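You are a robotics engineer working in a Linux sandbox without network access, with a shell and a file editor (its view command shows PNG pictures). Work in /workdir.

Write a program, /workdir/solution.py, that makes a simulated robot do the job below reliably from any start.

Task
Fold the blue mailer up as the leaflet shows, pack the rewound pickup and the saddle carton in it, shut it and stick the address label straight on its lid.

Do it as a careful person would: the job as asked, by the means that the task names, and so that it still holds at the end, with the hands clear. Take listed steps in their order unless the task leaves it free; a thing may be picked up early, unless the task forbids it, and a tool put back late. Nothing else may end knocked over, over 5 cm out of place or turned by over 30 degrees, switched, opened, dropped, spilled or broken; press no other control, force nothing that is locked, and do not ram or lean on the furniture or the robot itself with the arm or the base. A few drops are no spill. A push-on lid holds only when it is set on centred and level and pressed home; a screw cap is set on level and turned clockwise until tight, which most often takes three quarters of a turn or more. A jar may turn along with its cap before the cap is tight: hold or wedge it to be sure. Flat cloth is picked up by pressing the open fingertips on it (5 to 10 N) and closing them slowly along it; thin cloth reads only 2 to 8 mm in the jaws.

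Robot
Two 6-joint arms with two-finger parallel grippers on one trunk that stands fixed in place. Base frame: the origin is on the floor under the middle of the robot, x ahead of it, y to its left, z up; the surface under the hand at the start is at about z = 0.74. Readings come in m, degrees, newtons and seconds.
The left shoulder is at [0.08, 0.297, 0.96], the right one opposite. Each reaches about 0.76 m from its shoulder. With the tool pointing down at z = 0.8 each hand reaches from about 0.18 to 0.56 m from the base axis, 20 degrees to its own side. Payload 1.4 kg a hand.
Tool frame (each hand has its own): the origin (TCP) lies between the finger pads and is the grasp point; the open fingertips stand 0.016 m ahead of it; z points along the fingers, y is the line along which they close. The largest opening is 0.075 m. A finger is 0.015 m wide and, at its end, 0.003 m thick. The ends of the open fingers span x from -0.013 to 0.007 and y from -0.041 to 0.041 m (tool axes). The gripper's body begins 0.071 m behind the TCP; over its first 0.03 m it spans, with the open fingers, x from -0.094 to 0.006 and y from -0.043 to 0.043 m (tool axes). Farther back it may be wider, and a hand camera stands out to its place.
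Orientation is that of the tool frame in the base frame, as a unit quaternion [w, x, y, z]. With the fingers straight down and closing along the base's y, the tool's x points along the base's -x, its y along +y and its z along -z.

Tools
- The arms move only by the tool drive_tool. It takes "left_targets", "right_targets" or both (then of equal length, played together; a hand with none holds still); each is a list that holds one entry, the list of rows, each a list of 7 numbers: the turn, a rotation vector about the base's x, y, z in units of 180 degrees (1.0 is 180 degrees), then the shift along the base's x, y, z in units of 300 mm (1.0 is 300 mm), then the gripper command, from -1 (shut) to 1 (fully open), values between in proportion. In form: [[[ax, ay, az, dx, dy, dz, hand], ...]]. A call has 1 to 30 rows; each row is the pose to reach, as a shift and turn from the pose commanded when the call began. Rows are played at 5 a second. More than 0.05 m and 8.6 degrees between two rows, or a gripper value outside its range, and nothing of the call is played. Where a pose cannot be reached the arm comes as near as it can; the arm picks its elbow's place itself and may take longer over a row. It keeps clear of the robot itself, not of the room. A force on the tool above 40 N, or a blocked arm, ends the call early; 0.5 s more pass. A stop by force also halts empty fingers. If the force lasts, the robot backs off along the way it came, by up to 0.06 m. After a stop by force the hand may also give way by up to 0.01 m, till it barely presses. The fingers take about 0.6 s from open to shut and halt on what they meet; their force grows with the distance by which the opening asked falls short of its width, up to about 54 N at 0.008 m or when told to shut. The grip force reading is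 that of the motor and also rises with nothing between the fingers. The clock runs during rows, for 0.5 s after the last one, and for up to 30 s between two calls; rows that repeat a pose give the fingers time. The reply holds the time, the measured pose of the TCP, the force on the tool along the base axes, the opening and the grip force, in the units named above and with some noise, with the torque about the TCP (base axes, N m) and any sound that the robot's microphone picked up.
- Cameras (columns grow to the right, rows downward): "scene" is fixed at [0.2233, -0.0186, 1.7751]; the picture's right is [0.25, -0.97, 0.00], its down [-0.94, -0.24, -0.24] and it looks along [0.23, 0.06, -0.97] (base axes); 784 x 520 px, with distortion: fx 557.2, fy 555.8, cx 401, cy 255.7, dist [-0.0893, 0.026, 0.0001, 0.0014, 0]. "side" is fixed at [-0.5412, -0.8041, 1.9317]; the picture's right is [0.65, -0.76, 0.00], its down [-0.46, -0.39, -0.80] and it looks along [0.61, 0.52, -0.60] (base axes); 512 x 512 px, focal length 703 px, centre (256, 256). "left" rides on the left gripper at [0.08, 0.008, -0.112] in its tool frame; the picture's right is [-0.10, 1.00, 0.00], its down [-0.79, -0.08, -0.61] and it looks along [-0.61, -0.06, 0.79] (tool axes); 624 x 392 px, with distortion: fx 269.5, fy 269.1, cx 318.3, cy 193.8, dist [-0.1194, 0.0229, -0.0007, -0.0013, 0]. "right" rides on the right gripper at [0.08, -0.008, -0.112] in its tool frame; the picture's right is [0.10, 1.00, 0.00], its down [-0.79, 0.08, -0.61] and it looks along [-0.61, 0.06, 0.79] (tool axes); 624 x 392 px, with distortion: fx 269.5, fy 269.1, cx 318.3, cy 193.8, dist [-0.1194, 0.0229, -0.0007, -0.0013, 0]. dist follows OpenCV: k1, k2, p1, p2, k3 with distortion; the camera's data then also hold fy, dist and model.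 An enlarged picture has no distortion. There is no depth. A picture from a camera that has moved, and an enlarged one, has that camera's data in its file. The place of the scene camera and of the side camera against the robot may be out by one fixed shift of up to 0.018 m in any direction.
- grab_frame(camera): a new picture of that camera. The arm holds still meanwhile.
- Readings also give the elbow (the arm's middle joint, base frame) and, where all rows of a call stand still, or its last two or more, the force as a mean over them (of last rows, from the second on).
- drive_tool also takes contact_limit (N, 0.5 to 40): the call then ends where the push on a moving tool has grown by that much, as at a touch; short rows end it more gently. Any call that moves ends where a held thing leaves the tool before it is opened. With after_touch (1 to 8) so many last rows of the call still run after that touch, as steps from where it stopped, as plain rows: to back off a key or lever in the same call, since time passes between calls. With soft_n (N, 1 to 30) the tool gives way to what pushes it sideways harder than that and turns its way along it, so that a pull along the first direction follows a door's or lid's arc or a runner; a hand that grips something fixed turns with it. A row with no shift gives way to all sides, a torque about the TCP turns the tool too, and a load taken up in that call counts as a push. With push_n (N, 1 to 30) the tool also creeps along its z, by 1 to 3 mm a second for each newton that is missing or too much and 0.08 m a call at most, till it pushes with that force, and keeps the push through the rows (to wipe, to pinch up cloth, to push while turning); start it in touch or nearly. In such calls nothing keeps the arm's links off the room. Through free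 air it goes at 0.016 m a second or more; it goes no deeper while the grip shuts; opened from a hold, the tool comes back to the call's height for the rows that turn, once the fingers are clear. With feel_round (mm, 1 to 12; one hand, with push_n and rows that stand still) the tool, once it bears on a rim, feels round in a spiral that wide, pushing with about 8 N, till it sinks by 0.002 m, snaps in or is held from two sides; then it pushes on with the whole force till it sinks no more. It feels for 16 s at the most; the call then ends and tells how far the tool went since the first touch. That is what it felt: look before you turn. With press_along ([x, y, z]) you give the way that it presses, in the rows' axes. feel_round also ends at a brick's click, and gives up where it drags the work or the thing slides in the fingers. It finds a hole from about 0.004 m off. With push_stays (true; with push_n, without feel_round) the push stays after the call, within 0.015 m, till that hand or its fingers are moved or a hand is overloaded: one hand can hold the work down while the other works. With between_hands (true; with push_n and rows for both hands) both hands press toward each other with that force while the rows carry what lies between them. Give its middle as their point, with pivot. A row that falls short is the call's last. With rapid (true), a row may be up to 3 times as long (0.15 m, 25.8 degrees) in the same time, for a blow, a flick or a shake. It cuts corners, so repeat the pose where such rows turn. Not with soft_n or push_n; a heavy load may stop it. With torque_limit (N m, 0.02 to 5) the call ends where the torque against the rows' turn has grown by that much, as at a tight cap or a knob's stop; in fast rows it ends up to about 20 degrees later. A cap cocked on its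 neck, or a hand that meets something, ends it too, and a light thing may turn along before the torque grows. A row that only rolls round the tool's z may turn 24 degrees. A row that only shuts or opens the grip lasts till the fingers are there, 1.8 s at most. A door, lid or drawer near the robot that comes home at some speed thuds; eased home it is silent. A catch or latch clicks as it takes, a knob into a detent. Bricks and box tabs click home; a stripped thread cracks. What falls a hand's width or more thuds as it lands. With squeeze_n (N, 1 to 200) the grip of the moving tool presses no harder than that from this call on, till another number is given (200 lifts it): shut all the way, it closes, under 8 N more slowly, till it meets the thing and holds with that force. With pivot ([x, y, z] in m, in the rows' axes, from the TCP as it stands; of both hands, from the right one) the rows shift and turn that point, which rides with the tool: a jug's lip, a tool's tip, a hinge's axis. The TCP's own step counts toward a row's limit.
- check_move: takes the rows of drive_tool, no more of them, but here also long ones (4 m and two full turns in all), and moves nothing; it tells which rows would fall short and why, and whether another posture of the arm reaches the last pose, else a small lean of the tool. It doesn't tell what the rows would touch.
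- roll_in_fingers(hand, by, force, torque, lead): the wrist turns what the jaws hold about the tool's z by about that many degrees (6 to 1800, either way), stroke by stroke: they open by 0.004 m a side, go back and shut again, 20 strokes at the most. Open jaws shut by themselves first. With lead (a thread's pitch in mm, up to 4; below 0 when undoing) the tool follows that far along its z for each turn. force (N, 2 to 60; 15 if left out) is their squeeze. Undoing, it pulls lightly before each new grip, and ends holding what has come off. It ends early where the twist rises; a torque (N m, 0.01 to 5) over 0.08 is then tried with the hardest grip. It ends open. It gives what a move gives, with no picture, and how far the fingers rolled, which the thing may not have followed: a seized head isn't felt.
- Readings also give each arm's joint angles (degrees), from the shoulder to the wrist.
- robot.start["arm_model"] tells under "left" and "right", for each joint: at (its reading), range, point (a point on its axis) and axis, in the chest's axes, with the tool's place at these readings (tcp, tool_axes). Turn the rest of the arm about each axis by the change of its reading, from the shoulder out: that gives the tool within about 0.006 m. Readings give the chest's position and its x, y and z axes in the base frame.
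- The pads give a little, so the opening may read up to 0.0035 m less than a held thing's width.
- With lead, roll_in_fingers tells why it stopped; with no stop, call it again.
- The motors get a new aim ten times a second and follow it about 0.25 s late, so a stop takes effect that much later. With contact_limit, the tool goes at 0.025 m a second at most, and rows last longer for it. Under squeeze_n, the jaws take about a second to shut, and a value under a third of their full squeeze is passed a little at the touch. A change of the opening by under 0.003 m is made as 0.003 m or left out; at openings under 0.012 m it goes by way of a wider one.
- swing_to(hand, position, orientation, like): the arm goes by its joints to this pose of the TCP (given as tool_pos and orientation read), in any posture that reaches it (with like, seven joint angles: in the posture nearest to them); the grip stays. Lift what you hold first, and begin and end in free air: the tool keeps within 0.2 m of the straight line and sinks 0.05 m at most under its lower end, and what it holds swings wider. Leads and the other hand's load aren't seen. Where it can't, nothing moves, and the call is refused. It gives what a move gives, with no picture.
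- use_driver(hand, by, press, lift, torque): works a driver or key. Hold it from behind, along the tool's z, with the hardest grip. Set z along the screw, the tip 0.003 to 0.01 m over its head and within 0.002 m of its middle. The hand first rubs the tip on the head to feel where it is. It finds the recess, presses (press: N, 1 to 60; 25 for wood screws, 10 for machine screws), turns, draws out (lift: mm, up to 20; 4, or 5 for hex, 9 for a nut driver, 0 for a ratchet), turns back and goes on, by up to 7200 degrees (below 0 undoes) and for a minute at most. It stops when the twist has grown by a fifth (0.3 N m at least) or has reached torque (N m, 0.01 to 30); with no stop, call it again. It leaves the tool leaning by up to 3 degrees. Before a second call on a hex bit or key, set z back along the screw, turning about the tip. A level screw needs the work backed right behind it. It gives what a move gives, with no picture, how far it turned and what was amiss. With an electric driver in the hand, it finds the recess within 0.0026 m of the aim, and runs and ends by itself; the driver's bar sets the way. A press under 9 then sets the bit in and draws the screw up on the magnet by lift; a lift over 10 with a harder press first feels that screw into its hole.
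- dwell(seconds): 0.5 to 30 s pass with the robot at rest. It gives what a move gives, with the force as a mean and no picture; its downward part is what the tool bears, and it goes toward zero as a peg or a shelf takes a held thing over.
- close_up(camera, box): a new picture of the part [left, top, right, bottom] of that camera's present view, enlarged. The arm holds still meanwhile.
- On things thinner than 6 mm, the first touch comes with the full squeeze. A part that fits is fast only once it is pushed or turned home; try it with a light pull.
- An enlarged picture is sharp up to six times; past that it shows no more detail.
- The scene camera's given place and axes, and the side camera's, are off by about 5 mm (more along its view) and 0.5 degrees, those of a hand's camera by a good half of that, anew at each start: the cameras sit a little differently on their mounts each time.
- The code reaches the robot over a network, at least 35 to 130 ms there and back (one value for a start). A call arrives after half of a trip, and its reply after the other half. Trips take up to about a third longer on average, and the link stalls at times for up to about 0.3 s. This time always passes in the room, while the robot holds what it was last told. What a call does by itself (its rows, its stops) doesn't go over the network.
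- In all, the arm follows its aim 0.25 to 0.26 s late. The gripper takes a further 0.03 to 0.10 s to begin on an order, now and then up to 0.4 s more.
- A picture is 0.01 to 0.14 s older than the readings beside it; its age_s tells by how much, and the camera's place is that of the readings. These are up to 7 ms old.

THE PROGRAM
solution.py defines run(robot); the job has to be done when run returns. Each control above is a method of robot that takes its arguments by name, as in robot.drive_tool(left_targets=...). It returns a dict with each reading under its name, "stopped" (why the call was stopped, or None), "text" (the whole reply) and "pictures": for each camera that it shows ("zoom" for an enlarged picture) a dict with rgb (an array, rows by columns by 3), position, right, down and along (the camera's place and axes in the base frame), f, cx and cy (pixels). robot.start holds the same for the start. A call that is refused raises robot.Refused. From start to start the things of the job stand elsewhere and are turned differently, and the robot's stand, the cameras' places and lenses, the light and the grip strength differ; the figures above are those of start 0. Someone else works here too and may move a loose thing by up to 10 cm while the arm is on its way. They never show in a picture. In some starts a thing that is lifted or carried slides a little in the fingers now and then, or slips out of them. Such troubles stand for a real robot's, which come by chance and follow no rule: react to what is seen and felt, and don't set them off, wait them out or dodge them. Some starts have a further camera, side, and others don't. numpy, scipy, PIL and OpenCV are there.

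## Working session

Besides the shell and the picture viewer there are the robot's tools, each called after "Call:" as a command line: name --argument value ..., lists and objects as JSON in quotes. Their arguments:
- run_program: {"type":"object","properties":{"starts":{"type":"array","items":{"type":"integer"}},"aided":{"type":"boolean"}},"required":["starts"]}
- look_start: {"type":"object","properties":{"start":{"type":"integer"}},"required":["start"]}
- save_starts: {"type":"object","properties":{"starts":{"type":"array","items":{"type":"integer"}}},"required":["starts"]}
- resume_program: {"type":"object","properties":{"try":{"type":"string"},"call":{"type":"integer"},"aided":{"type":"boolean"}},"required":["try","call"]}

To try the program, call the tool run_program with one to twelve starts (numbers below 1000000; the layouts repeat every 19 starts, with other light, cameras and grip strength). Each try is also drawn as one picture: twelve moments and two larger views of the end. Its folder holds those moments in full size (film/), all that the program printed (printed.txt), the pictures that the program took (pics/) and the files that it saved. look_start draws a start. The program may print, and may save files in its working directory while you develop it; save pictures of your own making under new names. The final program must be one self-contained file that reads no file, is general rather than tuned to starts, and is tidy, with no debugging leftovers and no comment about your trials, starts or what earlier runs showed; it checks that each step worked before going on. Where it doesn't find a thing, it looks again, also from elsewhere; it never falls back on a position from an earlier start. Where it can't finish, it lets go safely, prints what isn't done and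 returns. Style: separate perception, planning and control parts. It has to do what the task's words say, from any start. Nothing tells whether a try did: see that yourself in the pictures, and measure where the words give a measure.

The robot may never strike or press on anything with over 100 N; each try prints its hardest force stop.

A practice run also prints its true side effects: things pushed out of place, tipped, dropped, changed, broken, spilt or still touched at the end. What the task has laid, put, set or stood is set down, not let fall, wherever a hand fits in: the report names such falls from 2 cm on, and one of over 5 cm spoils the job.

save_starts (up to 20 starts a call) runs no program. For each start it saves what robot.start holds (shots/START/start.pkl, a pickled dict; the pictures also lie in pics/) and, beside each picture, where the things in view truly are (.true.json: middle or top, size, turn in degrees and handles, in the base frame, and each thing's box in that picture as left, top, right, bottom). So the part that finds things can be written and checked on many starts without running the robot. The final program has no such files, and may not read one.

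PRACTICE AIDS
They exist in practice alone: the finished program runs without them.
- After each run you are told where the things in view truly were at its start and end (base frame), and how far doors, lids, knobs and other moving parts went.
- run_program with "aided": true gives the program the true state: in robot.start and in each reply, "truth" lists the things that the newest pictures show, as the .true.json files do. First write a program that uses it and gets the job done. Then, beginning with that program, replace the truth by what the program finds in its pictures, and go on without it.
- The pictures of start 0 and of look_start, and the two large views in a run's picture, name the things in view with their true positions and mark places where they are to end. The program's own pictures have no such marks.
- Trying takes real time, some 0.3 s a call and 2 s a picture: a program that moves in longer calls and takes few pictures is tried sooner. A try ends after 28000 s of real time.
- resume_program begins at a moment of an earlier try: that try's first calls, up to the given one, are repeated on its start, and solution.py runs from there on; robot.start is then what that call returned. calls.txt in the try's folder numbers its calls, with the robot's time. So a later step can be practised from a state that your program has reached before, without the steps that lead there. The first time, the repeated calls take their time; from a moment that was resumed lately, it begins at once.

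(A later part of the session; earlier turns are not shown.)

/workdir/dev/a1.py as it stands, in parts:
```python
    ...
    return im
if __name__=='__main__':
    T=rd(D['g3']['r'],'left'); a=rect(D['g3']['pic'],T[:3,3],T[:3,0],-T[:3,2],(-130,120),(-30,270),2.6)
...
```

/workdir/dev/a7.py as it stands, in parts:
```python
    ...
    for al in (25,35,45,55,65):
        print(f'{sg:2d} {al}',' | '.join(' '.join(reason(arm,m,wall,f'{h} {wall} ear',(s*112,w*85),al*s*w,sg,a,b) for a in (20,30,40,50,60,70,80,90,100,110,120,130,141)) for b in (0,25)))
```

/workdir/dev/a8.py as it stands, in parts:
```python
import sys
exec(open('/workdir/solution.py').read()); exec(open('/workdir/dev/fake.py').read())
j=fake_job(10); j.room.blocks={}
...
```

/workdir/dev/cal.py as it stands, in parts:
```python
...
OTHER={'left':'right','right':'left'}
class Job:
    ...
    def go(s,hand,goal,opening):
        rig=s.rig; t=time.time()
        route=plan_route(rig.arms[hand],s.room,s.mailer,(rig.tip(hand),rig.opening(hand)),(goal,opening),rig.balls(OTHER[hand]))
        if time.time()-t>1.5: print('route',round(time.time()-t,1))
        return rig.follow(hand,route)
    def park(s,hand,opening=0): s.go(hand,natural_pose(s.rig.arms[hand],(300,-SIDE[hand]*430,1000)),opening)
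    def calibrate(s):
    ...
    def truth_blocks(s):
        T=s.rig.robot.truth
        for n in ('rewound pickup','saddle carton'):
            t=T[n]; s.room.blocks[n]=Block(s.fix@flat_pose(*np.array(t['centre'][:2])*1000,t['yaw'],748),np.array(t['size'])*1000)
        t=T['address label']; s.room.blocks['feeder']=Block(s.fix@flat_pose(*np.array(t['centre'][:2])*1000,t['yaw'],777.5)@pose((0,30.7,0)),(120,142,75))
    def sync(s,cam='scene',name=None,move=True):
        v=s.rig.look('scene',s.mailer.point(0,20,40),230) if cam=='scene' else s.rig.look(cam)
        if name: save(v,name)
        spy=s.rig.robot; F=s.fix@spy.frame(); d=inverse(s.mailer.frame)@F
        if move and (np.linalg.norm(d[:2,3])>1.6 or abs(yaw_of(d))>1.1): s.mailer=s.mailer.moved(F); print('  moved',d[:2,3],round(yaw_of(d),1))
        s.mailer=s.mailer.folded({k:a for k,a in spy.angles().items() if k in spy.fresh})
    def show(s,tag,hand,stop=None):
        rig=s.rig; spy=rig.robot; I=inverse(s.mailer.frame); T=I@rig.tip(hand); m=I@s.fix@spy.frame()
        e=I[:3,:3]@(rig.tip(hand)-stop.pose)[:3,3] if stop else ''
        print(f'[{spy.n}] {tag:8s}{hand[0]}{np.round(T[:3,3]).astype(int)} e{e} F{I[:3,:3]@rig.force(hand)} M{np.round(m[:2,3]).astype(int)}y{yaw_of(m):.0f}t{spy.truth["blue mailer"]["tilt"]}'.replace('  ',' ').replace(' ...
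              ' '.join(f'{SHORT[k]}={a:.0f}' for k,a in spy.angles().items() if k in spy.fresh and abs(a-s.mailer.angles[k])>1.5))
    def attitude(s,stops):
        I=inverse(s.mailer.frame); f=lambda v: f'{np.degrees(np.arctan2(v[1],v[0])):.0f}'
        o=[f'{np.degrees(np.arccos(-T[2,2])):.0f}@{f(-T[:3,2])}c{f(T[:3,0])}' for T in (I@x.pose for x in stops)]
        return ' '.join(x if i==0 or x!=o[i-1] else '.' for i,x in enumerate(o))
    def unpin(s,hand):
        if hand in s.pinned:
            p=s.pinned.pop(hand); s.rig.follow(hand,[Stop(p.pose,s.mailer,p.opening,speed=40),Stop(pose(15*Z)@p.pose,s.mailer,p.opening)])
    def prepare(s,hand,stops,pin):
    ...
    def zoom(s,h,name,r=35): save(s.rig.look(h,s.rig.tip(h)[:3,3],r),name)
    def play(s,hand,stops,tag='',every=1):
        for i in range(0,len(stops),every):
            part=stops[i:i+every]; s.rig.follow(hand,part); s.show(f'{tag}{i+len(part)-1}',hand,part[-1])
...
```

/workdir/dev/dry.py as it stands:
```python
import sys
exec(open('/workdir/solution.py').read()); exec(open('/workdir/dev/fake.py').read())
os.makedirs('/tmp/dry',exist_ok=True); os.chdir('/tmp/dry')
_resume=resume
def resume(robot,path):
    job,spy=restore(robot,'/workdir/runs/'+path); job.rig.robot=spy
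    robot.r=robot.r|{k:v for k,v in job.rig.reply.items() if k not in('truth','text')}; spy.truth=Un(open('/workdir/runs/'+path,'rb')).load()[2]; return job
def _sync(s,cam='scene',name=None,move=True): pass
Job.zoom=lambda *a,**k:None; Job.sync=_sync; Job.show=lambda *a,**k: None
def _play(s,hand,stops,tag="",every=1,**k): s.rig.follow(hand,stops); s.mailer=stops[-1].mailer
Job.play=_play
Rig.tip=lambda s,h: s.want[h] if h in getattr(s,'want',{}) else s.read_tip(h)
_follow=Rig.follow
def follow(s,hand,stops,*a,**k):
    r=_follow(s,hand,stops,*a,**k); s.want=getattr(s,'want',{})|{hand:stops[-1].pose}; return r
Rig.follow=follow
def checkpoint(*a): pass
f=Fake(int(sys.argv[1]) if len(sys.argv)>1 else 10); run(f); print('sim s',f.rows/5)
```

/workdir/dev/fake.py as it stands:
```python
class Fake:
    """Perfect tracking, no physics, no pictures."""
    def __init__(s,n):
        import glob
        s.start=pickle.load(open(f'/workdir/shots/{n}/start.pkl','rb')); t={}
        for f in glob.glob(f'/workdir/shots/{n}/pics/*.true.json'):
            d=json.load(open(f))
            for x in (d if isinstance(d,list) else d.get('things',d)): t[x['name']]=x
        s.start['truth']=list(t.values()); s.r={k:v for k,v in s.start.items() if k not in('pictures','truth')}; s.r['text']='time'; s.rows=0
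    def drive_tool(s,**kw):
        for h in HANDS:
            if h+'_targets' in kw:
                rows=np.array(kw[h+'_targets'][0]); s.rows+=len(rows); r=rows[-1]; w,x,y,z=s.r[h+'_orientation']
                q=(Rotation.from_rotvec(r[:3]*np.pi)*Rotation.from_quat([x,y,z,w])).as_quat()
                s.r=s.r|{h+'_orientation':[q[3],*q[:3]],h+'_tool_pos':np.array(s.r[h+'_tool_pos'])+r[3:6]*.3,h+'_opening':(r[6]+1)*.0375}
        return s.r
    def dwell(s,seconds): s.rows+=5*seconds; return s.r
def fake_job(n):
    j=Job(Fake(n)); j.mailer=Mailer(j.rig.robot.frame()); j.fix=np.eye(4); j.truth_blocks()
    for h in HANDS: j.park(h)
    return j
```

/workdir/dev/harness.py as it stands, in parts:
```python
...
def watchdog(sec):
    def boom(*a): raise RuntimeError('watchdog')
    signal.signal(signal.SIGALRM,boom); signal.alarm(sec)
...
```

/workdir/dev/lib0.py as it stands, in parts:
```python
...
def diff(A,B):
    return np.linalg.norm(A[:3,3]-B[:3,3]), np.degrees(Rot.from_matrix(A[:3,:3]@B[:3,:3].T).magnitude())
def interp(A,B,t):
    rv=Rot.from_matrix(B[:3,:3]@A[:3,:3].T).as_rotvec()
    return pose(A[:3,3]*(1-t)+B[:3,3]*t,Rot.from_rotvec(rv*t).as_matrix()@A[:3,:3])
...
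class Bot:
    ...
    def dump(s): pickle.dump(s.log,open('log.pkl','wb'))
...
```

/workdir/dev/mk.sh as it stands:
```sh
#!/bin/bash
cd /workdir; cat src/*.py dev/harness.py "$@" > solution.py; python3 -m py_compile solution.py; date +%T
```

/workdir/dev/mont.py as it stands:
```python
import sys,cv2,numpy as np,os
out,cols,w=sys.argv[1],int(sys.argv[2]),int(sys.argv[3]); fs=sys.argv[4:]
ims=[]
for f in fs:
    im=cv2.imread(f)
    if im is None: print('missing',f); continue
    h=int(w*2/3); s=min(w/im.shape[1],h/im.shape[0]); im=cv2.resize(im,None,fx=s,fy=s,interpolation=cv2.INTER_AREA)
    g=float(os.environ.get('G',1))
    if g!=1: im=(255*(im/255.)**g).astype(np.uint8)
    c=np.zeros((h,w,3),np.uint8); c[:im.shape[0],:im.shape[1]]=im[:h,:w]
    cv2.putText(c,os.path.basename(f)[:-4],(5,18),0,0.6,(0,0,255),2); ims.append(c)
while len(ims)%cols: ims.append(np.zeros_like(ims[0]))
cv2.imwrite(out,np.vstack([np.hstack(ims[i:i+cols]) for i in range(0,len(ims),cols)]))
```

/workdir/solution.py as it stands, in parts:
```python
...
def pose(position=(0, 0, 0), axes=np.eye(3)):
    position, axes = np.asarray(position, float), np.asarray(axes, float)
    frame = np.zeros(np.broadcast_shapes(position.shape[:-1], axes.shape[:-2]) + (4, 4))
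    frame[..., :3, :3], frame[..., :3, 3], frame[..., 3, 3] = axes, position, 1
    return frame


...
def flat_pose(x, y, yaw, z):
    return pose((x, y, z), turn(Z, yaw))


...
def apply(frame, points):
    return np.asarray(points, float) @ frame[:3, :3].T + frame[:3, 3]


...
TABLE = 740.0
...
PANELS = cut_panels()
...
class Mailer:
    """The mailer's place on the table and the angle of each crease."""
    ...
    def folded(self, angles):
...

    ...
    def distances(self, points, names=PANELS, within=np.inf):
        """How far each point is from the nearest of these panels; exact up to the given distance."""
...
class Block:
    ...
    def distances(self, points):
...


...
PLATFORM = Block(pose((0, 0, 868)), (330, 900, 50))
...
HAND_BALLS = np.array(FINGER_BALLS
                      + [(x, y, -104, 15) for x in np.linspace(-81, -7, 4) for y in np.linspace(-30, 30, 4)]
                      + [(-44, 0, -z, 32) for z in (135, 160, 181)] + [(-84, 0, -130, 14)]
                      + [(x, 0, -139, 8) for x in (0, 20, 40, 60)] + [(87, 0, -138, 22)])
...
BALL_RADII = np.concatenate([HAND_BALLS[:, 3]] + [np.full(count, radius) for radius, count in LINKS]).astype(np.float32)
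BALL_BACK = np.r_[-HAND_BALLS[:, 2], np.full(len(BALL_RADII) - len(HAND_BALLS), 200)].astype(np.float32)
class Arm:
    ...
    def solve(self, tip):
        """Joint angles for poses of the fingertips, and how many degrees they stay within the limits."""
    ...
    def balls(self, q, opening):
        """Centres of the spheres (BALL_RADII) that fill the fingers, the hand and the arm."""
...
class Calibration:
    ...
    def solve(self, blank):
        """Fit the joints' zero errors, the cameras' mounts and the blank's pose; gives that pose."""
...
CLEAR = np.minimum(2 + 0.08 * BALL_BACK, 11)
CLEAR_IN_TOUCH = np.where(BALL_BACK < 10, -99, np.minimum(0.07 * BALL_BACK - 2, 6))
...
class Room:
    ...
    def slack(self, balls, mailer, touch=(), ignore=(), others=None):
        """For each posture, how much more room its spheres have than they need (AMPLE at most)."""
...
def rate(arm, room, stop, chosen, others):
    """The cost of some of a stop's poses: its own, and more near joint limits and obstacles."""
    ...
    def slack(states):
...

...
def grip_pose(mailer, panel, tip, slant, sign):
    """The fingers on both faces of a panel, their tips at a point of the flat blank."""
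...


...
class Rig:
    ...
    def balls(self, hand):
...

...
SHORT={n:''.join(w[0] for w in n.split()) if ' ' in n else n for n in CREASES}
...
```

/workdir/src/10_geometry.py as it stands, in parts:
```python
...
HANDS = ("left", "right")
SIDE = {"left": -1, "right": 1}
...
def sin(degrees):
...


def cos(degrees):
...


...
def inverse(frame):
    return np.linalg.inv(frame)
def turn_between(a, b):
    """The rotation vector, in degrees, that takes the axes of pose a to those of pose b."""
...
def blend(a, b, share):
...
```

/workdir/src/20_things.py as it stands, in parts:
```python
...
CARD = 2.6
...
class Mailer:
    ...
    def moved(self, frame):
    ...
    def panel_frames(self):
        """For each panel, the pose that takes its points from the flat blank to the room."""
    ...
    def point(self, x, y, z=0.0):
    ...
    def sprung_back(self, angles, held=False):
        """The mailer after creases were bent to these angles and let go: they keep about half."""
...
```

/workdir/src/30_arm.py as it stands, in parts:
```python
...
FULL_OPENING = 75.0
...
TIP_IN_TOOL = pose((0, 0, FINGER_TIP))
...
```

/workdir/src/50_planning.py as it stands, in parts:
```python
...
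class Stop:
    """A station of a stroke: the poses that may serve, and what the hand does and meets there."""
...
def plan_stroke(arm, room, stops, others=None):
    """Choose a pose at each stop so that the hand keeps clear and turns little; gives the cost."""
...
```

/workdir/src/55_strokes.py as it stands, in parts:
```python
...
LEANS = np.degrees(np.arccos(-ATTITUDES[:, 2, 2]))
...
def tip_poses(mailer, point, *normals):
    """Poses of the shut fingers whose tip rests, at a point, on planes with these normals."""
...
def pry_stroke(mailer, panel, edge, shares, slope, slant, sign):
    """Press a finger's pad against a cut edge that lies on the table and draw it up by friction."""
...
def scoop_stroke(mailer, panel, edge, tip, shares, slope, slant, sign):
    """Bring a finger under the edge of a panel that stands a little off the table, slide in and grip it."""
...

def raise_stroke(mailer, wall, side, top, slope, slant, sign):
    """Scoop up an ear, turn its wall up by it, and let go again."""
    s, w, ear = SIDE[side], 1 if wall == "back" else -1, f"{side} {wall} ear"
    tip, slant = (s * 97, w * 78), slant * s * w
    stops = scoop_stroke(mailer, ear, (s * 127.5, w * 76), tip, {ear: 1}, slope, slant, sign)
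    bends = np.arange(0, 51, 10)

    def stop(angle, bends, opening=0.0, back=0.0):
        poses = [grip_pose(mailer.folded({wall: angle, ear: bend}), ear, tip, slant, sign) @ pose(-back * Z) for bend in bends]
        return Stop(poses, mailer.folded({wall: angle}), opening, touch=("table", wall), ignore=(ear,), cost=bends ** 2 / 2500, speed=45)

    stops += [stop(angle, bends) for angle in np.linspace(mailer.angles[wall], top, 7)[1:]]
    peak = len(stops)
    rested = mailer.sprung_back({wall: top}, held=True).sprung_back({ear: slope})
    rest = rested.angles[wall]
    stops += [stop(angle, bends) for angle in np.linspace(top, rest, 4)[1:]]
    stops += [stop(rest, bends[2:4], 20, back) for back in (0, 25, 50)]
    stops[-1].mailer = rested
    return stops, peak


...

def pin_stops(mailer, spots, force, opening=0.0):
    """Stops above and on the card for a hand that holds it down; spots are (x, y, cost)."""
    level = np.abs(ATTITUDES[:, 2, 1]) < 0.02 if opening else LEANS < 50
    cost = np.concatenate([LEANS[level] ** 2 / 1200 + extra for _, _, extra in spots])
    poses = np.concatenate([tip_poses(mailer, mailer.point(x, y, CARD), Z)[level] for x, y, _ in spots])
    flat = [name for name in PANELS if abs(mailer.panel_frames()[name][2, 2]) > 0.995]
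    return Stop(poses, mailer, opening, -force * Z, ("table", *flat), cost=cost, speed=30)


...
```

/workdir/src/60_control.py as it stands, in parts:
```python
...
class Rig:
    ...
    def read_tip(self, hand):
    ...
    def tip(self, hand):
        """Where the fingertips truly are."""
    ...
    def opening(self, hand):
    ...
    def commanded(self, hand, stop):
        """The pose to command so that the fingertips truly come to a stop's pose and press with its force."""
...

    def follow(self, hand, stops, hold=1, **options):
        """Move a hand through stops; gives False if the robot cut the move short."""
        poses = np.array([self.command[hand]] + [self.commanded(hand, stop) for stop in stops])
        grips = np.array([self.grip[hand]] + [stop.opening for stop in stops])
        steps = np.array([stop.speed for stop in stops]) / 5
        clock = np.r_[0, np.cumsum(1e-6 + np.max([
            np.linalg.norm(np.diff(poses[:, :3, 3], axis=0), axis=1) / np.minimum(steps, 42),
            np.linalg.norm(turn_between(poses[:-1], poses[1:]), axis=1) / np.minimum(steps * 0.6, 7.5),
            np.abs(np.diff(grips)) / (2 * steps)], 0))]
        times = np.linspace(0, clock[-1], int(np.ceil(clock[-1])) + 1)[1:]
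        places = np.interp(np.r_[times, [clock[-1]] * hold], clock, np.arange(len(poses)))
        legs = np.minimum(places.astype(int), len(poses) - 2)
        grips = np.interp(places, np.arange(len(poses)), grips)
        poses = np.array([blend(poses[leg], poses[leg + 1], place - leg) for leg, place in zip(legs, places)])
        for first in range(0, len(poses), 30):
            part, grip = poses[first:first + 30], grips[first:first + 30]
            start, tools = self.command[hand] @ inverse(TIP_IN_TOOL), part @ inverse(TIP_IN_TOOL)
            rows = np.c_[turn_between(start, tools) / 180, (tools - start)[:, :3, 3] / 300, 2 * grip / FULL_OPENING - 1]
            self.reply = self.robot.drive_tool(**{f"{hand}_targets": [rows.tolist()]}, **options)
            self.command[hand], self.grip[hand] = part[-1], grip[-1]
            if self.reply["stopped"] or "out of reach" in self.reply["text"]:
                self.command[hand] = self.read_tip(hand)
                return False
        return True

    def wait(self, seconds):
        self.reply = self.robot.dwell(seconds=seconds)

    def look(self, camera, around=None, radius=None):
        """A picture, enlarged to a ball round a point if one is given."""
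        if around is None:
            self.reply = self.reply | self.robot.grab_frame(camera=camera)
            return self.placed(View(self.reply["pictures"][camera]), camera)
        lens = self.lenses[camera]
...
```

```bash
cd /workdir && cat > dev/a9.py <<'EOF'
import sys
exec(open('/workdir/solution.py').read()); exec(open('/workdir/dev/fake.py').read())
j=fake_job(10); j.room.blocks={}
h='left'; s=-1; arm=j.rig.arms[h]
# for each wall angle: own-clearance (pose independent) then joint/platform per mailer pose
def local_table(wall,panel,tips,slants,bends,angles):
    w=1 if wall=='back' else -1; m=Mailer(pose((0,0,TABLE))); out={}
    hb=len(HAND_BALLS)
    for t in tips:
      for al in slants:
        for sg in (1,-1):
          T=np.zeros((len(angles),len(bends),4,4)); ok=np.zeros((len(angles),len(bends)),bool)
          for a,A in enumerate(angles):
            mm=m.folded({wall:A})
            for b,B in enumerate(bends):
              P=grip_pose(m.folded({wall:A,panel:B} if panel!=wall else {wall:A}),panel,(s*t[0],w*t[1]),al*s*w if panel!=wall else al,sg); T[a,b]=P
              if A>94 and B>np.degrees(np.arcsin(min(1,3.5*np.tan(np.radians(180-A))/43.5)))+4: continue
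              c=apply(P,HAND_BALLS[:,:3]); r=HAND_BALLS[:,3]
              d=min((mm.distances(c,[n for n in PANELS if n not in(panel,wall)])-r-CLEAR[:hb]).min(),(c[:,2]-r-TABLE-CLEAR_IN_TOUCH[:hb]).min())
              ok[a,b]=d>-1.5
          out[t,al,sg]=(T,ok)
    return out
def spans(tab,angles,x,y,yaw):
    F=flat_pose(x,y,yaw,0); res={}
    for k,(T,ok) in tab.items():
        q,js=arm.solve(F@T[ok]); g=js>5
        if g.any():
            c=arm.balls(q[g],0); g[g]=(PLATFORM.distances(c.reshape(-1,3)).reshape(len(c),-1)-BALL_RADII).min(1)>14
        o=ok.copy(); o[ok]=g; res[k]=o
    return res
if __name__=='__main__':
  angles=np.array([0,10,20,30,40,50,60,70,80,86,92,100,110,120,130,141]); bends=np.arange(0,81,10)
  for wall in ('back','front'):
    tab=local_table(wall,f'left {wall} ear',((97,78),(112,85),(105,92)),(15,22,30,37,45,52,60,70),bends,angles)
    for yaw in (-120,-105,-90,-75,-60):
      print(wall,'yaw',yaw,'rows x; cols y=-120..120: G1 top / lowest start of a grip to 141')
      for x in (260,300,340,380,420):
        o=''
        for y in (-120,-60,0,60,120):
            r=spans(tab,angles,x,y,yaw); top=-1; low=999
            for k,ok in r.items():
                a=ok.any(1); 
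                if ok[0,:7].any():
                    t=angles[np.argmin(np.r_[a,False])-1]
                    if t>top: top,kt=t,k
                if a[-1]:
                    l=angles[len(a)-np.argmin(np.r_[a[::-1],False])]
                    if l<low: low,kl=l,k
            o+=f' {top:3d}/{low if low<999 else "-":<3}'
        print(' ',x,o)
EOF
time python3 dev/a9.py
```

```text
back yaw -120 rows x; cols y=-120..120: G1 top / lowest start of a grip to 141
  260   -1/60   -1/50   70/50   70/40   70/50 
  300   -1/70   -1/60   -1/60   -1/50   -1/50 
  340   -1/70   -1/70   -1/60   -1/60   -1/50 
  380   -1/80   -1/70   -1/60   -1/60   -1/60 
  420   -1/86   -1/70   -1/70   -1/60   -1/60 
back yaw -105 rows x; cols y=-120..120: G1 top / lowest start of a grip to 141
  260   70/-    80/-    80/-    80/-    80/-  
  300   -1/60   70/50   70/50   80/50   80/40 
  340   -1/70   -1/60   -1/50   70/50   70/50 
  380   -1/70   -1/70   -1/60   -1/60   -1/50 
  420   -1/80   -1/70   -1/70   -1/60   -1/60 
back yaw -90 rows x; cols y=-120..120: G1 top / lowest start of a grip to 141
  260  110/-   110/-   110/-   110/-    86/-  
  300  110/-   110/-   110/-   110/-    86/-  
  340   80/141  80/-    80/-    80/50   80/40 
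  380   70/141  70/60   70/50   70/50   70/50 
  420   -1/130  -1/60   -1/60   -1/60   -1/60 
back yaw -75 rows x; cols y=-120..120: G1 top / lowest start of a grip to 141
  260   70/-    70/-    70/-    70/-    70/-  
  300  100/-   100/-   100/-   100/-   110/-  
  340  110/-   110/-   110/-   110/-   110/-  
  380  110/-   110/-   110/-   110/-    80/-  
  420   80/-    80/-    80/141  80/-    80/50 
back yaw -60 rows x; cols y=-120..120: G1 top / lowest start of a grip to 141
  260   30/-    30/-    40/-    50/-    60/-  
  300   60/-    60/-    60/-    60/-    60/-  
  340  100/-    92/-    92/-    92/-   100/-  
  380  110/-   100/-   100/-   100/-   110/-  
  420  110/-   110/-   110/-   110/-   110/-  
front yaw -120 rows x; cols y=-120..120: G1 top / lowest start of a grip to 141
  260   50/-    50/-    60/-    60/-    60/-  
  300   70/-    70/-    70/-    70/-    70/-  
  340  110/-   110/-   110/-   110/-   110/-  
  380  110/-   110/-   110/-   110/-   100/-  
  420  100/-   100/-   100/-   100/-    92/-  
front yaw -105 rows x; cols y=-120..120: G1 top / lowest start of a grip to 141
  260   -1/60   -1/60    0/60   10/60   10/60 
  300    0/50    0/50   10/50   10/-    10/-  
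  340   60/-    60/-    60/-    60/-    60/-  
  380  130/-   120/-   120/-   120/-   110/-  
  420  120/-   120/-   120/-   110/-   110/-  
front yaw -90 rows x; cols y=-120..120: G1 top / lowest start of a grip to 141
  260   -1/70   -1/80   -1/60   -1/60   -1/60 
  300   -1/60   -1/60   -1/60   -1/60    0/60 
  340   -1/40   -1/50   -1/50    0/50   10/50 
  380   50/30   50/30   60/30   60/-    60/-  
  420   92/10   92/20   92/-    92/-   100/-  
front yaw -75 rows x; cols y=-120..120: G1 top / lowest start of a grip to 141
  260   -1/92   -1/92   -1/92   -1/100  -1/100
  300   -1/70   -1/70   -1/70   -1/60   -1/60 
  340   -1/50   -1/50   -1/50   -1/60   -1/60 
  380   -1/40   -1/40   -1/40   -1/40   -1/50 
  420   60/20   60/20   60/20   60/20   60/30 
front yaw -60 rows x; cols y=-120..120: G1 top / lowest start of a grip to 141
  260   -1/141  -1/141  -1/141  -1/141  -1/141
  300   -1/86   -1/86   -1/86   -1/86   -1/92 
  340   -1/60   -1/60   -1/60   -1/60   -1/60 
  380   -1/40   -1/40   -1/40   -1/40   -1/40 
  420   -1/20   -1/20   -1/20   -1/20   -1/20 
real	0m13.350s
user	0m13.297s
sys	0m0.116s
```

```bash
cd /workdir
python3 - <<'EOF'
p='src/55_strokes.py'; s=open(p).read()
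old=s[s.index('def raise_stroke('):s.index('def pin_stops(')]
new='''def ear_grip(mailer, wall, side, tip, slant, sign):
    """Makes the stops of a hand that holds a wall's ear; the ear may be bent to any angle that leaves it room."""
    s, w, ear = SIDE[side], 1 if wall == "back" else -1, f"{side} {wall} ear"

    def stop(angle, opening=0.0, back=0.0, bends=np.arange(0, 61, 7.5), speed=45):
        bends = np.array([bend for bend in bends if 43.5 * sin(bend - 4) * -cos(angle) < 3.5 * sin(angle)] or [0])
        poses = [grip_pose(mailer.folded({wall: angle, ear: bend}), ear, (s * tip[0], w * tip[1]), s * w * slant, sign)
                 @ pose(-back * Z) for bend in bends]
        return Stop(poses, mailer.folded({wall: angle}), opening, touch=("table", wall), ignore=(ear,),
                    cost=bends ** 2 / 2500, speed=speed)
    return stop


def turn_and_leave(stop, mailer, wall, ear, first, top):
    """Turn a gripped wall to an angle; then back to where it will rest, and let go."""
    rested = mailer.sprung_back({wall: top}, held=True)
    rest, bend = rested.angles[wall], mailer.angles[ear]
    there = [stop(angle) for angle in np.linspace(first, top, 2 + int((top - first) / 13))[1:]]
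    back = [stop(angle, speed=60) for angle in np.linspace(top, rest, 5)[1:]]
    back += [stop(rest, 26, away, np.maximum(bend + np.array([-15, -7, 0, 7]), 0), 60) for away in (0, 22, 45)]
    back[-1].mailer = rested
    return there, back


def raise_stroke(mailer, wall, side, top, tip, slope, slant, sign):
    """Scoop up an ear and turn its wall up by it: the stops to take hold, to turn, and to leave."""
    s, w, ear = SIDE[side], 1 if wall == "back" else -1, f"{side} {wall} ear"
    take = scoop_stroke(mailer, ear, (s * 127.5, w * 76), (s * tip[0], w * tip[1]), {ear: 1}, slope, s * w * slant, sign)
    mailer = mailer.sprung_back({ear: slope})
    return take, *turn_and_leave(ear_grip(mailer, wall, side, tip, slant, sign), mailer, wall, ear, mailer.angles[wall], top)


def regrip_stroke(mailer, wall, side, top, tip, ahead, slant, sign):
    """Grip the ear of a half-raised wall, the hand some degrees ahead of the wall, and turn the wall on."""
    ear, stop = f"{side} {wall} ear", ear_grip(mailer, wall, side, tip, slant, sign)
    first, bends = mailer.angles[wall] + ahead, np.maximum(mailer.angles[ear] + np.array([-15, -7, 0, 7]), 0)
    take = [stop(first, opening, away, bends) for opening, away in ((34, 45), (34, 22), (34, 0), (0, 0))]
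    for part in take[:-1]:
        part.mailer = mailer
    return take, *turn_and_leave(stop, mailer, wall, ear, first, top)


def drag_stroke(mailer, goal, spot, force):
    """The shut fingers press on a spot of the flat card and take it along to another place."""
    def stop(share, height, press):
        state = mailer.moved(blend(mailer.frame, goal, share))
        poses = tip_poses(state, state.point(*spot, CARD + height), Z)[LEANS < 30]
        return Stop(poses, state, force=-press * Z, touch=("table", *lying_flat(state)), cost=LEANS[LEANS < 30] ** 2 / 800, speed=45)

    count = 2 + int(np.linalg.norm(mailer.point(*spot) - apply(goal, (*spot, 0))) / 60)
    return [stop(0, 15, 0), stop(0, 0, 1), *(stop(share, 0, force) for share in np.linspace(0, 1, count)), stop(1, 0, 0), stop(1, 15, 0)]


def lying_flat(mailer):
    return [name for name in PANELS if mailer.panel_frames()[name][2, 2] > 0.995]


'''
s=s.replace(old,new)
s=s.replace('''    flat = [name for name in PANELS if abs(mailer.panel_frames()[name][2, 2]) > 0.995]
    return Stop(poses, mailer, opening, -force * Z, ("table", *flat), cost=cost, speed=30)''','''    return Stop(poses, mailer, opening, -force * Z, ("table", *lying_flat(mailer)), cost=cost, speed=30)''')
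open(p,'w').write(s)

p='src/60_control.py'; s=open(p).read()
old=s[s.index('    def follow('):s.index('    def wait(')]
new='''    def follow(self, hand, stops, hold=1, **options):
        return self.follow_together({hand: stops}, hold, **options)

    def follow_together(self, strokes, hold=1, **options):
        """Move hands in step through their stops; gives False if the robot cut the move short."""
        poses, grips, durations = {}, {}, []
        for hand, stops in strokes.items():
            path = poses[hand] = np.array([self.command[hand]] + [self.commanded(hand, stop) for stop in stops])
            grips[hand] = np.array([self.grip[hand]] + [stop.opening for stop in stops])
            steps = np.array([stop.speed for stop in stops]) / 5
            durations += [np.linalg.norm(np.diff(path[:, :3, 3], axis=0), axis=1) / np.minimum(steps, 42),
                          np.linalg.norm(turn_between(path[:-1], path[1:]), axis=1) / np.minimum(steps * 0.6, 7.5),
                          np.abs(np.diff(grips[hand])) / (2 * steps)]
        clock = np.r_[0, np.cumsum(1e-6 + np.max(durations, 0))]
        times = np.linspace(0, clock[-1], int(np.ceil(clock[-1])) + 1)[1:]
        places = np.interp(np.r_[times, [clock[-1]] * hold], clock, np.arange(len(clock)))
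        for first in range(0, len(places), 30):
            part, targets = places[first:first + 30], {}
            legs = np.minimum(part.astype(int), len(clock) - 2)
            for hand in strokes:
                path = np.array([blend(*poses[hand][leg:leg + 2], place - leg) for leg, place in zip(legs, part)])
                grip = np.interp(part, np.arange(len(clock)), grips[hand])
                start, tools = self.command[hand] @ inverse(TIP_IN_TOOL), path @ inverse(TIP_IN_TOOL)
                rows = np.c_[turn_between(start, tools) / 180, (tools - start)[:, :3, 3] / 300, 2 * grip / FULL_OPENING - 1]
                targets[f"{hand}_targets"] = [rows.tolist()]
                self.command[hand], self.grip[hand] = path[-1], grip[-1]
            self.reply = self.robot.drive_tool(**targets, **options)
            if self.reply["stopped"] or "out of reach" in self.reply["text"]:
                self.command |= {hand: self.read_tip(hand) for hand in strokes}
                return False
        return True

'''
s=s.replace(old,new); open(p,'w').write(s)
EOF
cat >> dev/cal.py <<'EOF'
def _choose(s,options,quiet=False,enough=-1):
    """options: (key, hand, extra cost, maker)"""
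    got=[]; t=time.time()
    for k,h,c,make in options:
        parts=make(); got.append((plan_stroke(s.rig.arms[h],s.room,sum(parts,[]))+c,k,h,parts))
        if got[-1][0]<enough: break
    got.sort(key=lambda g:g[0])
    if not quiet: print(f'options {time.time()-t:.1f}s',' '.join(f'{h[0]}{k}:{c:.1f}'.replace(' ','') for c,k,h,_ in got[:5] if np.isfinite(c)))
    return got[0]
def _drag(s,goal):
    rig=s.rig
    for h in HANDS: s.unpin(h)
    st={}
    for h in HANDS:
        c,k,_,parts=s.choose([((x,y),h,abs(x-110)/40+abs(y)/40,lambda x=x,y=y:[drag_stroke(s.mailer,goal,(SIDE[h]*x,y),5)]) for x in (110,70) for y in (0,-30)],True); assert np.isfinite(c); st[h]=parts[0]
    n=max(len(x) for x in st.values())
    for h in HANDS:
        while len(st[h])<n: st[h].insert(-2,st[h][-3])
    for h in HANDS: s.go(h,st[h][0].pose,0)
    rig.follow_together({h:x[1:-2] for h,x in st.items()})
    for h in HANDS: s.show('drag',h,st[h][-3])
    rig.follow_together({h:x[-2:] for h,x in st.items()}); s.mailer=s.mailer.moved(goal)
Job.choose=_choose; Job.drag=_drag
TIPS=((97,78),(105,88),(112,85))
def raise_options(m,wall,hands=HANDS):
    return [((top,t[0],sl,al,sg),h,(110-top)/6+(sl-42)/15+(t[0]-97)/10,lambda h=h,a=(top,t,sl,al,sg):raise_stroke(m,wall,h,*a)) for h in hands for top in (110,100,90) for t in TIPS[:2] for sl in (45,58) for al in (22,30,38) for sg in (1,-1)]
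def regrip_options(m,wall,hands=HANDS):
    return [((t[0],ah,al,sg),h,ah/6+(t[0]-97)/10+m.angles[f'{h} {wall} ear']/20,lambda h=h,a=(143,t,ah,al,sg):regrip_stroke(m,wall,h,*a)) for h in hands for t in TIPS for ah in (0,8) for al in (38,45,52,60) for sg in (1,-1)]
def _pry(j,h,panel,edge,shares,spots,tag=''):
    rig=j.rig; pin=pin_stops(j.mailer,spots,24)
    c,k,h,(st,)=j.choose([((al,sg),h,abs(al)/10,lambda a=(al,sg):[pry_stroke(j.mailer,panel,edge,shares,42 if 'ear' in panel else 25,*a)]) for al in (0,20,-20) for sg in (1,-1)])
    j.prepare(h,st,pin); j.sync(h); rig.follow(h,st[1:3]); j.play(h,st[3:-1],'pry',4); j.play(h,st[-1:]); j.sync(h); return pin
def _raise(j,wall,tag):
    rig=j.rig; c,k,h,_=j.choose(raise_options(j.mailer,wall)); assert np.isfinite(c); s=SIDE[h]; w=1 if wall=='back' else -1; ear=f'{h} {wall} ear'
    pin=j.pry(h,ear,(s*127.5,w*76),{ear:1},[(-s*x,w*y,abs(x-10)/30+abs(y-10)/30) for x in (10,35,50) for y in (-15,10)])
    c,k,h,(take,there,back)=j.choose(raise_options(j.mailer,wall,[h])); print(j.attitude(take+there+back))
    j.go(h,take[0].pose,take[0].opening); j.sync(h); j.play(h,take[1:],'take',5); print('opening',rig.opening(h)); j.unpin(OTHER[h]); j.mailer=take[-1].mailer; j.park(OTHER[h])
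    j.play(h,there,'turn',2); j.sync('scene',tag+'1',move=False); rig.wait(15); j.play(h,back,'out',4); j.sync('scene',tag+'2')
def _over(j,wall,tag):
    rig=j.rig; c,k,h,(take,there,back)=j.choose(regrip_options(j.mailer,wall)); assert np.isfinite(c); print(j.attitude(take+there+back)); j.park(OTHER[h])
    j.go(h,take[0].pose,take[0].opening); j.sync(h); j.play(h,take[1:3],'take',2); j.zoom(h,tag+'0',50); j.play(h,take[3:],'grip'); print('opening',rig.opening(h))
    j.play(h,there,'turn',2); j.sync('scene',tag+'1',move=False); rig.wait(15); j.play(h,back,'out',4); j.sync('scene',tag+'2')
Job.pry=_pry; Job.raise_=_raise; Job.over=_over
EOF
cat > dev/e18.py <<'EOF'
def run(robot):
    watchdog(900)
    j=resume(robot,'017_start10/ck_cal.pkl'); rig=j.rig; spy=rig.robot
    j.sync(); j.drag(flat_pose(315,-115,-80,TABLE)); j.sync()
    j.raise_('back','a'); checkpoint(j,j.rig,'b1')
    j.drag(flat_pose(390,-90,-75,TABLE)); j.sync()
    j.over('back','b'); checkpoint(j,j.rig,'b2')
    j.raise_('front','c'); checkpoint(j,j.rig,'f1')
    j.over('front','d'); checkpoint(j,j.rig,'f2')
EOF
dev/mk.sh dev/cal.py dev/e18.py && timeout 300 python3 dev/dry.py | grep -v '^\[' | cut -c1-250
```

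```text
21:29:05
options 6.0s l(90,105,45,30,-1):5.6 l(90,105,58,30,-1):6.5
options 0.0s l(0,-1):0.9 l(20,-1):3.0 l(-20,-1):3.4
plan 0.0s cost 0.9 4@-180c-90 . . . . . . . | pin 0.1 [10. 10.  4.] 12@-90c-136
options 3.3s l(90,105,45,30,-1):5.6 l(90,105,58,30,-1):6.5
15@143c-92 . . 22@146c-94 30@145c-97 37@144c-101 45@142c-107 52@141c-112 . . 45@150c-111 40@163c-111 38@179c-112 39@-165c-113 44@-151c-117 51@-142c-123 60@-135c-135 53@-140c-125 47@-147c-119 42@-156c-115 44@-174c-116 59@168c-127 . .
opening 0.0
options 2.9s Traceback (most recent call last):
  File "/workdir/dev/dry.py", line 18, in <module>
    f=Fake(int(sys.argv[1]) if len(sys.argv)>1 else 10); run(f); print('sim s',f.rows/5)
                                                         ~~~^^^
  File "<string>", line 1255, in run
  File "<string>", line 1245, in _over
AssertionError
```

```bash
cd /workdir && cat >> dev/cal.py <<'EOF'
def reason(arm,room,st,others=None):
    ok=np.flatnonzero(np.isfinite(st.cost)); q,js=arm.solve(st.poses[ok]); g=js>4
    if not g.any():
        k=js.argmax(); d=np.degrees(np.minimum(q[k]-arm.limits[:,0],arm.limits[:,1]-q[k])); return f'j{d.argmin()}:{js[k]:.0f}'
    b=arm.balls(q[g],st.opening); sl=room.slack(b,st.mailer,st.touch,st.ignore,others); c=b[sl.argmax()]
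    if sl.max()>-3: return 'turn'
    parts={SHORT.get(n,n):st.mailer.distances(c,[n])-BALL_RADII-(CLEAR_IN_TOUCH if n in st.touch else CLEAR) for n in PANELS if n not in st.ignore}
    parts|={n:B.distances(c)-BALL_RADII-(14 if n=='platform' else CLEAR) for n,B in (room.blocks|{'platform':PLATFORM}).items() if n not in st.ignore}
    parts['table']=c[:,2]-BALL_RADII-TABLE-(CLEAR_IN_TOUCH if 'table' in st.touch else CLEAR)
    n=min(parts,key=lambda n:parts[n].min()); return f'{n}:{parts[n].min():.0f}b{BALL_BACK[parts[n].argmin()]:.0f}'
def diagnose(j,options,n=8,others=None):
    got=[]
    for k,h,c,make in options:
        stops=sum(make(),[]); arm=j.rig.arms[h]
        bad=[i for i,st in enumerate(stops) if not np.isfinite(rate(arm,j.room,st,np.flatnonzero(np.isfinite(st.cost)),others)).any()]
        got.append((len(bad)+c/10,h,k,bad,stops))
    for _,h,k,bad,stops in sorted(got,key=lambda g:g[0])[:n]:
        print(h[0],k,len(stops),' '.join(f'{i}={reason(j.rig.arms[h],j.room,stops[i],others)}' for i in bad[:7]) or f'{plan_stroke(j.rig.arms[h],j.room,stops,others):.1f}')
EOF
dev/mk.sh dev/cal.py dev/e18.py; cat > /tmp/a.py <<'EOF'
exec(open('/workdir/solution.py').read()); exec(open('/workdir/dev/fake.py').read())
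j=fake_job(10); j.mailer=Mailer(flat_pose(315,-115,-80,TABLE))
diagnose(j,[o for o in raise_options(j.mailer,'back',['left']) if o[0][0]>=100],10)
j.mailer=Mailer(flat_pose(390,-90,-75,TABLE)).folded({'back':55,'left back ear':20})
diagnose(j,regrip_options(j.mailer,'back'),10)
EOF
python3 /tmp/a.py
```

```text
21:29:38
l (110, 105, 45, 30, -1) 26 2.9
l (110, 105, 58, 30, -1) 26 2.9
l (100, 105, 45, 30, -1) 25 2.4
l (100, 105, 58, 30, -1) 25 2.4
l (100, 97, 45, 30, -1) 25 17=table:-7b138 18=table:-3b138
l (100, 97, 58, 30, -1) 25 17=table:-7b138 18=table:-3b138
l (110, 97, 45, 30, -1) 26 17=table:-7b138 18=table:-8b138 19=table:-7b138
l (110, 97, 58, 30, -1) 26 17=table:-7b138 18=table:-8b138 19=table:-7b138
l (100, 97, 45, 22, -1) 25 16=table:-24b138 17=table:-29b138 18=table:-27b138
l (100, 105, 45, 22, -1) 25 16=table:-15b138 17=table:-19b138 18=table:-17b138
r (105, 0, 60, -1) 18 0=j3:-90 1=j3:-90 2=j3:-90 3=j3:-90 9=feeder:-6b130 10=feeder:-17b130
r (105, 8, 60, -1) 18 0=j3:-90 1=j3:-90 2=j3:-16 3=j3:-16 9=feeder:-7b130 10=feeder:-17b130
r (97, 0, 52, -1) 18 0=j3:-90 1=j3:-90 2=j3:-90 3=j3:-90 9=feeder:-13b160 10=feeder:-33b200 11=feeder:-7b160
r (105, 0, 52, -1) 18 0=j3:-90 1=j3:-90 2=j3:-90 3=j3:-90 9=feeder:-12b160 10=feeder:-35b160 11=feeder:-6b160
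r (97, 8, 52, -1) 18 0=j3:-90 1=j3:-90 2=j3:-5 3=j3:-5 9=feeder:-14b160 10=feeder:-33b200 11=feeder:-7b160
r (112, 0, 60, -1) 18 0=j3:-90 1=j3:-90 2=j3:-90 3=j3:-90 9=feeder:-11b130 10=feeder:-22b160 11=feeder:-8b130
l (105, 0, 38, -1) 18 3=lw:-9b60 7=lw:-5b60 8=lw:-5b60 9=rewound pickup:-7b138 10=j3:1 11=rewound pickup:-6b138 12=lw:-5b60
r (105, 8, 52, -1) 18 0=j3:-90 1=j3:-90 2=j3:-11 3=j3:-11 9=feeder:-14b160 10=feeder:-35b160 11=feeder:-6b160
l (112, 0, 38, -1) 18 3=lw:-8b60 7=lw:-5b60 8=lw:-5b60 9=rewound pickup:-10b138 10=j3:-0 11=rewound pickup:-8b138 12=lw:-5b60
r (112, 8, 60, -1) 18 0=j3:-90 1=j3:-90 2=j3:-15 3=j3:-15 9=feeder:-13b130 10=feeder:-22b160 11=feeder:-8b130
```

```bash
cd /workdir && G=0.8 python3 dev/mont.py /tmp/m.png 4 392 $(for i in 0 1 2 3 4 5 6 7 8 9 10 11 12 13 14 15; do ls shots/$i/pics/*scene.png; done)
```

```text
(no output)
```

View /tmp/m.png

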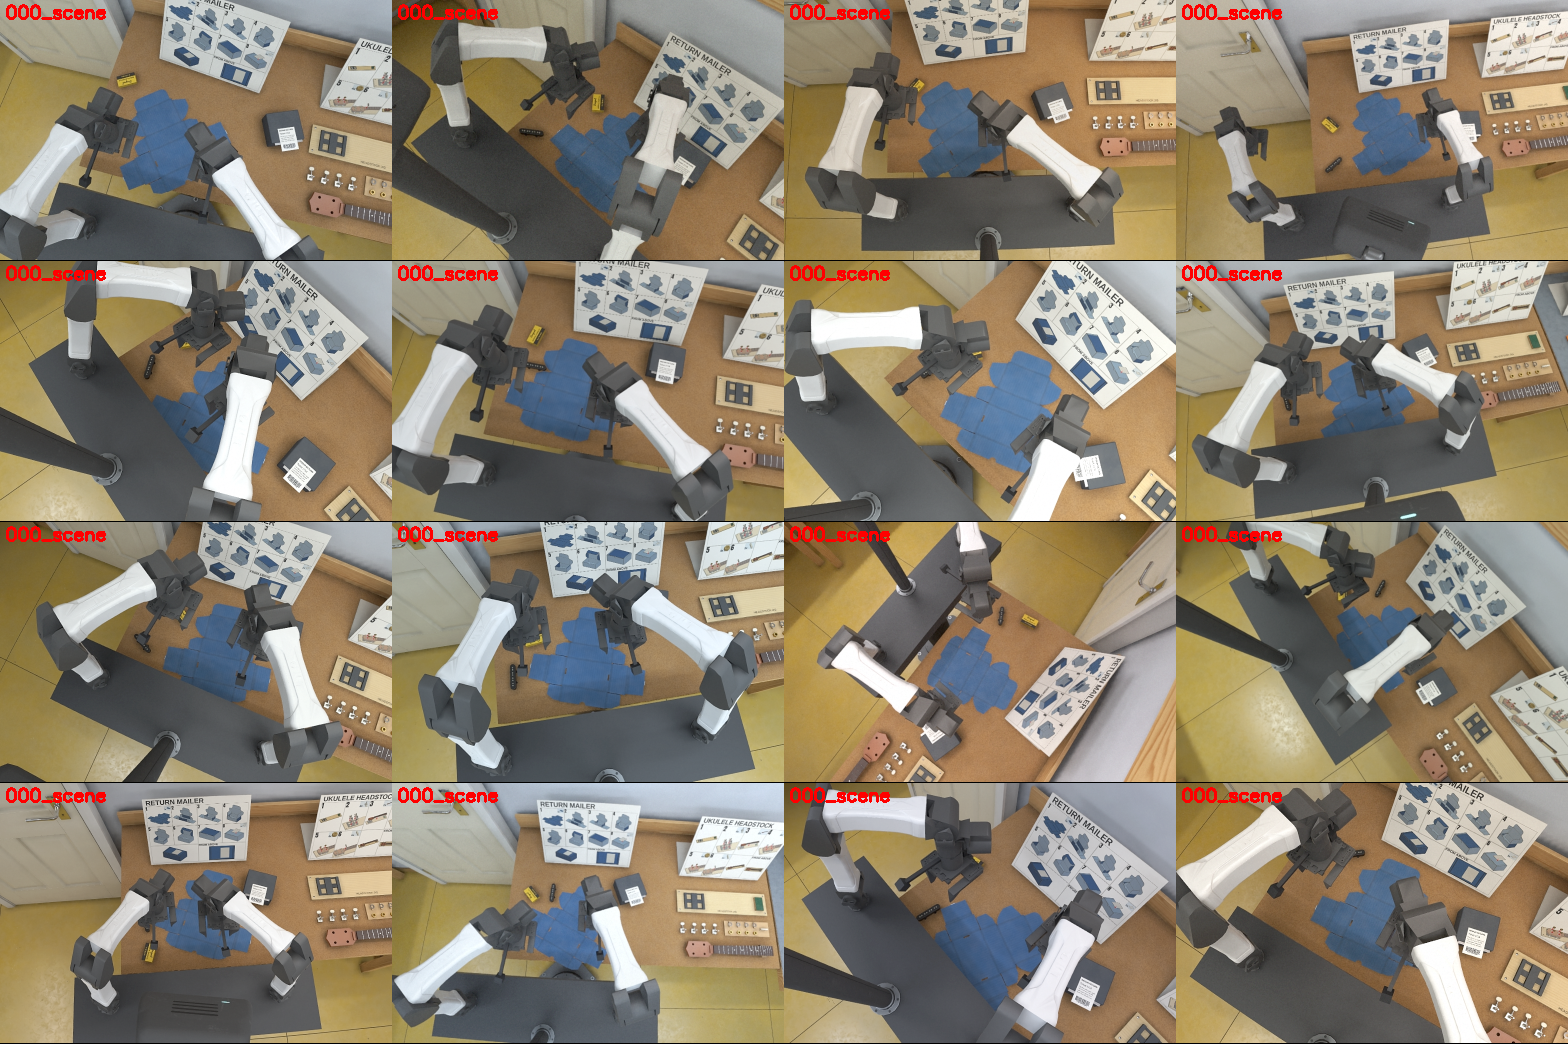

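```bash
cd /workdir && cat > dev/e19.py <<'EOF'
def run(robot):
    watchdog(600)
    j=Job(robot); rig=j.rig
    for h in HANDS: j.park(h,75)
    v=rig.look('scene'); pickle.dump((rig.reply['pictures']['scene'],rig.robot.truth),open('scene.pkl','wb'))
    j.calibrate(); j.truth_blocks(); checkpoint(j,j.rig,'cal')
EOF
dev/mk.sh dev/cal.py dev/e19.py
```

```text
21:31:16
```

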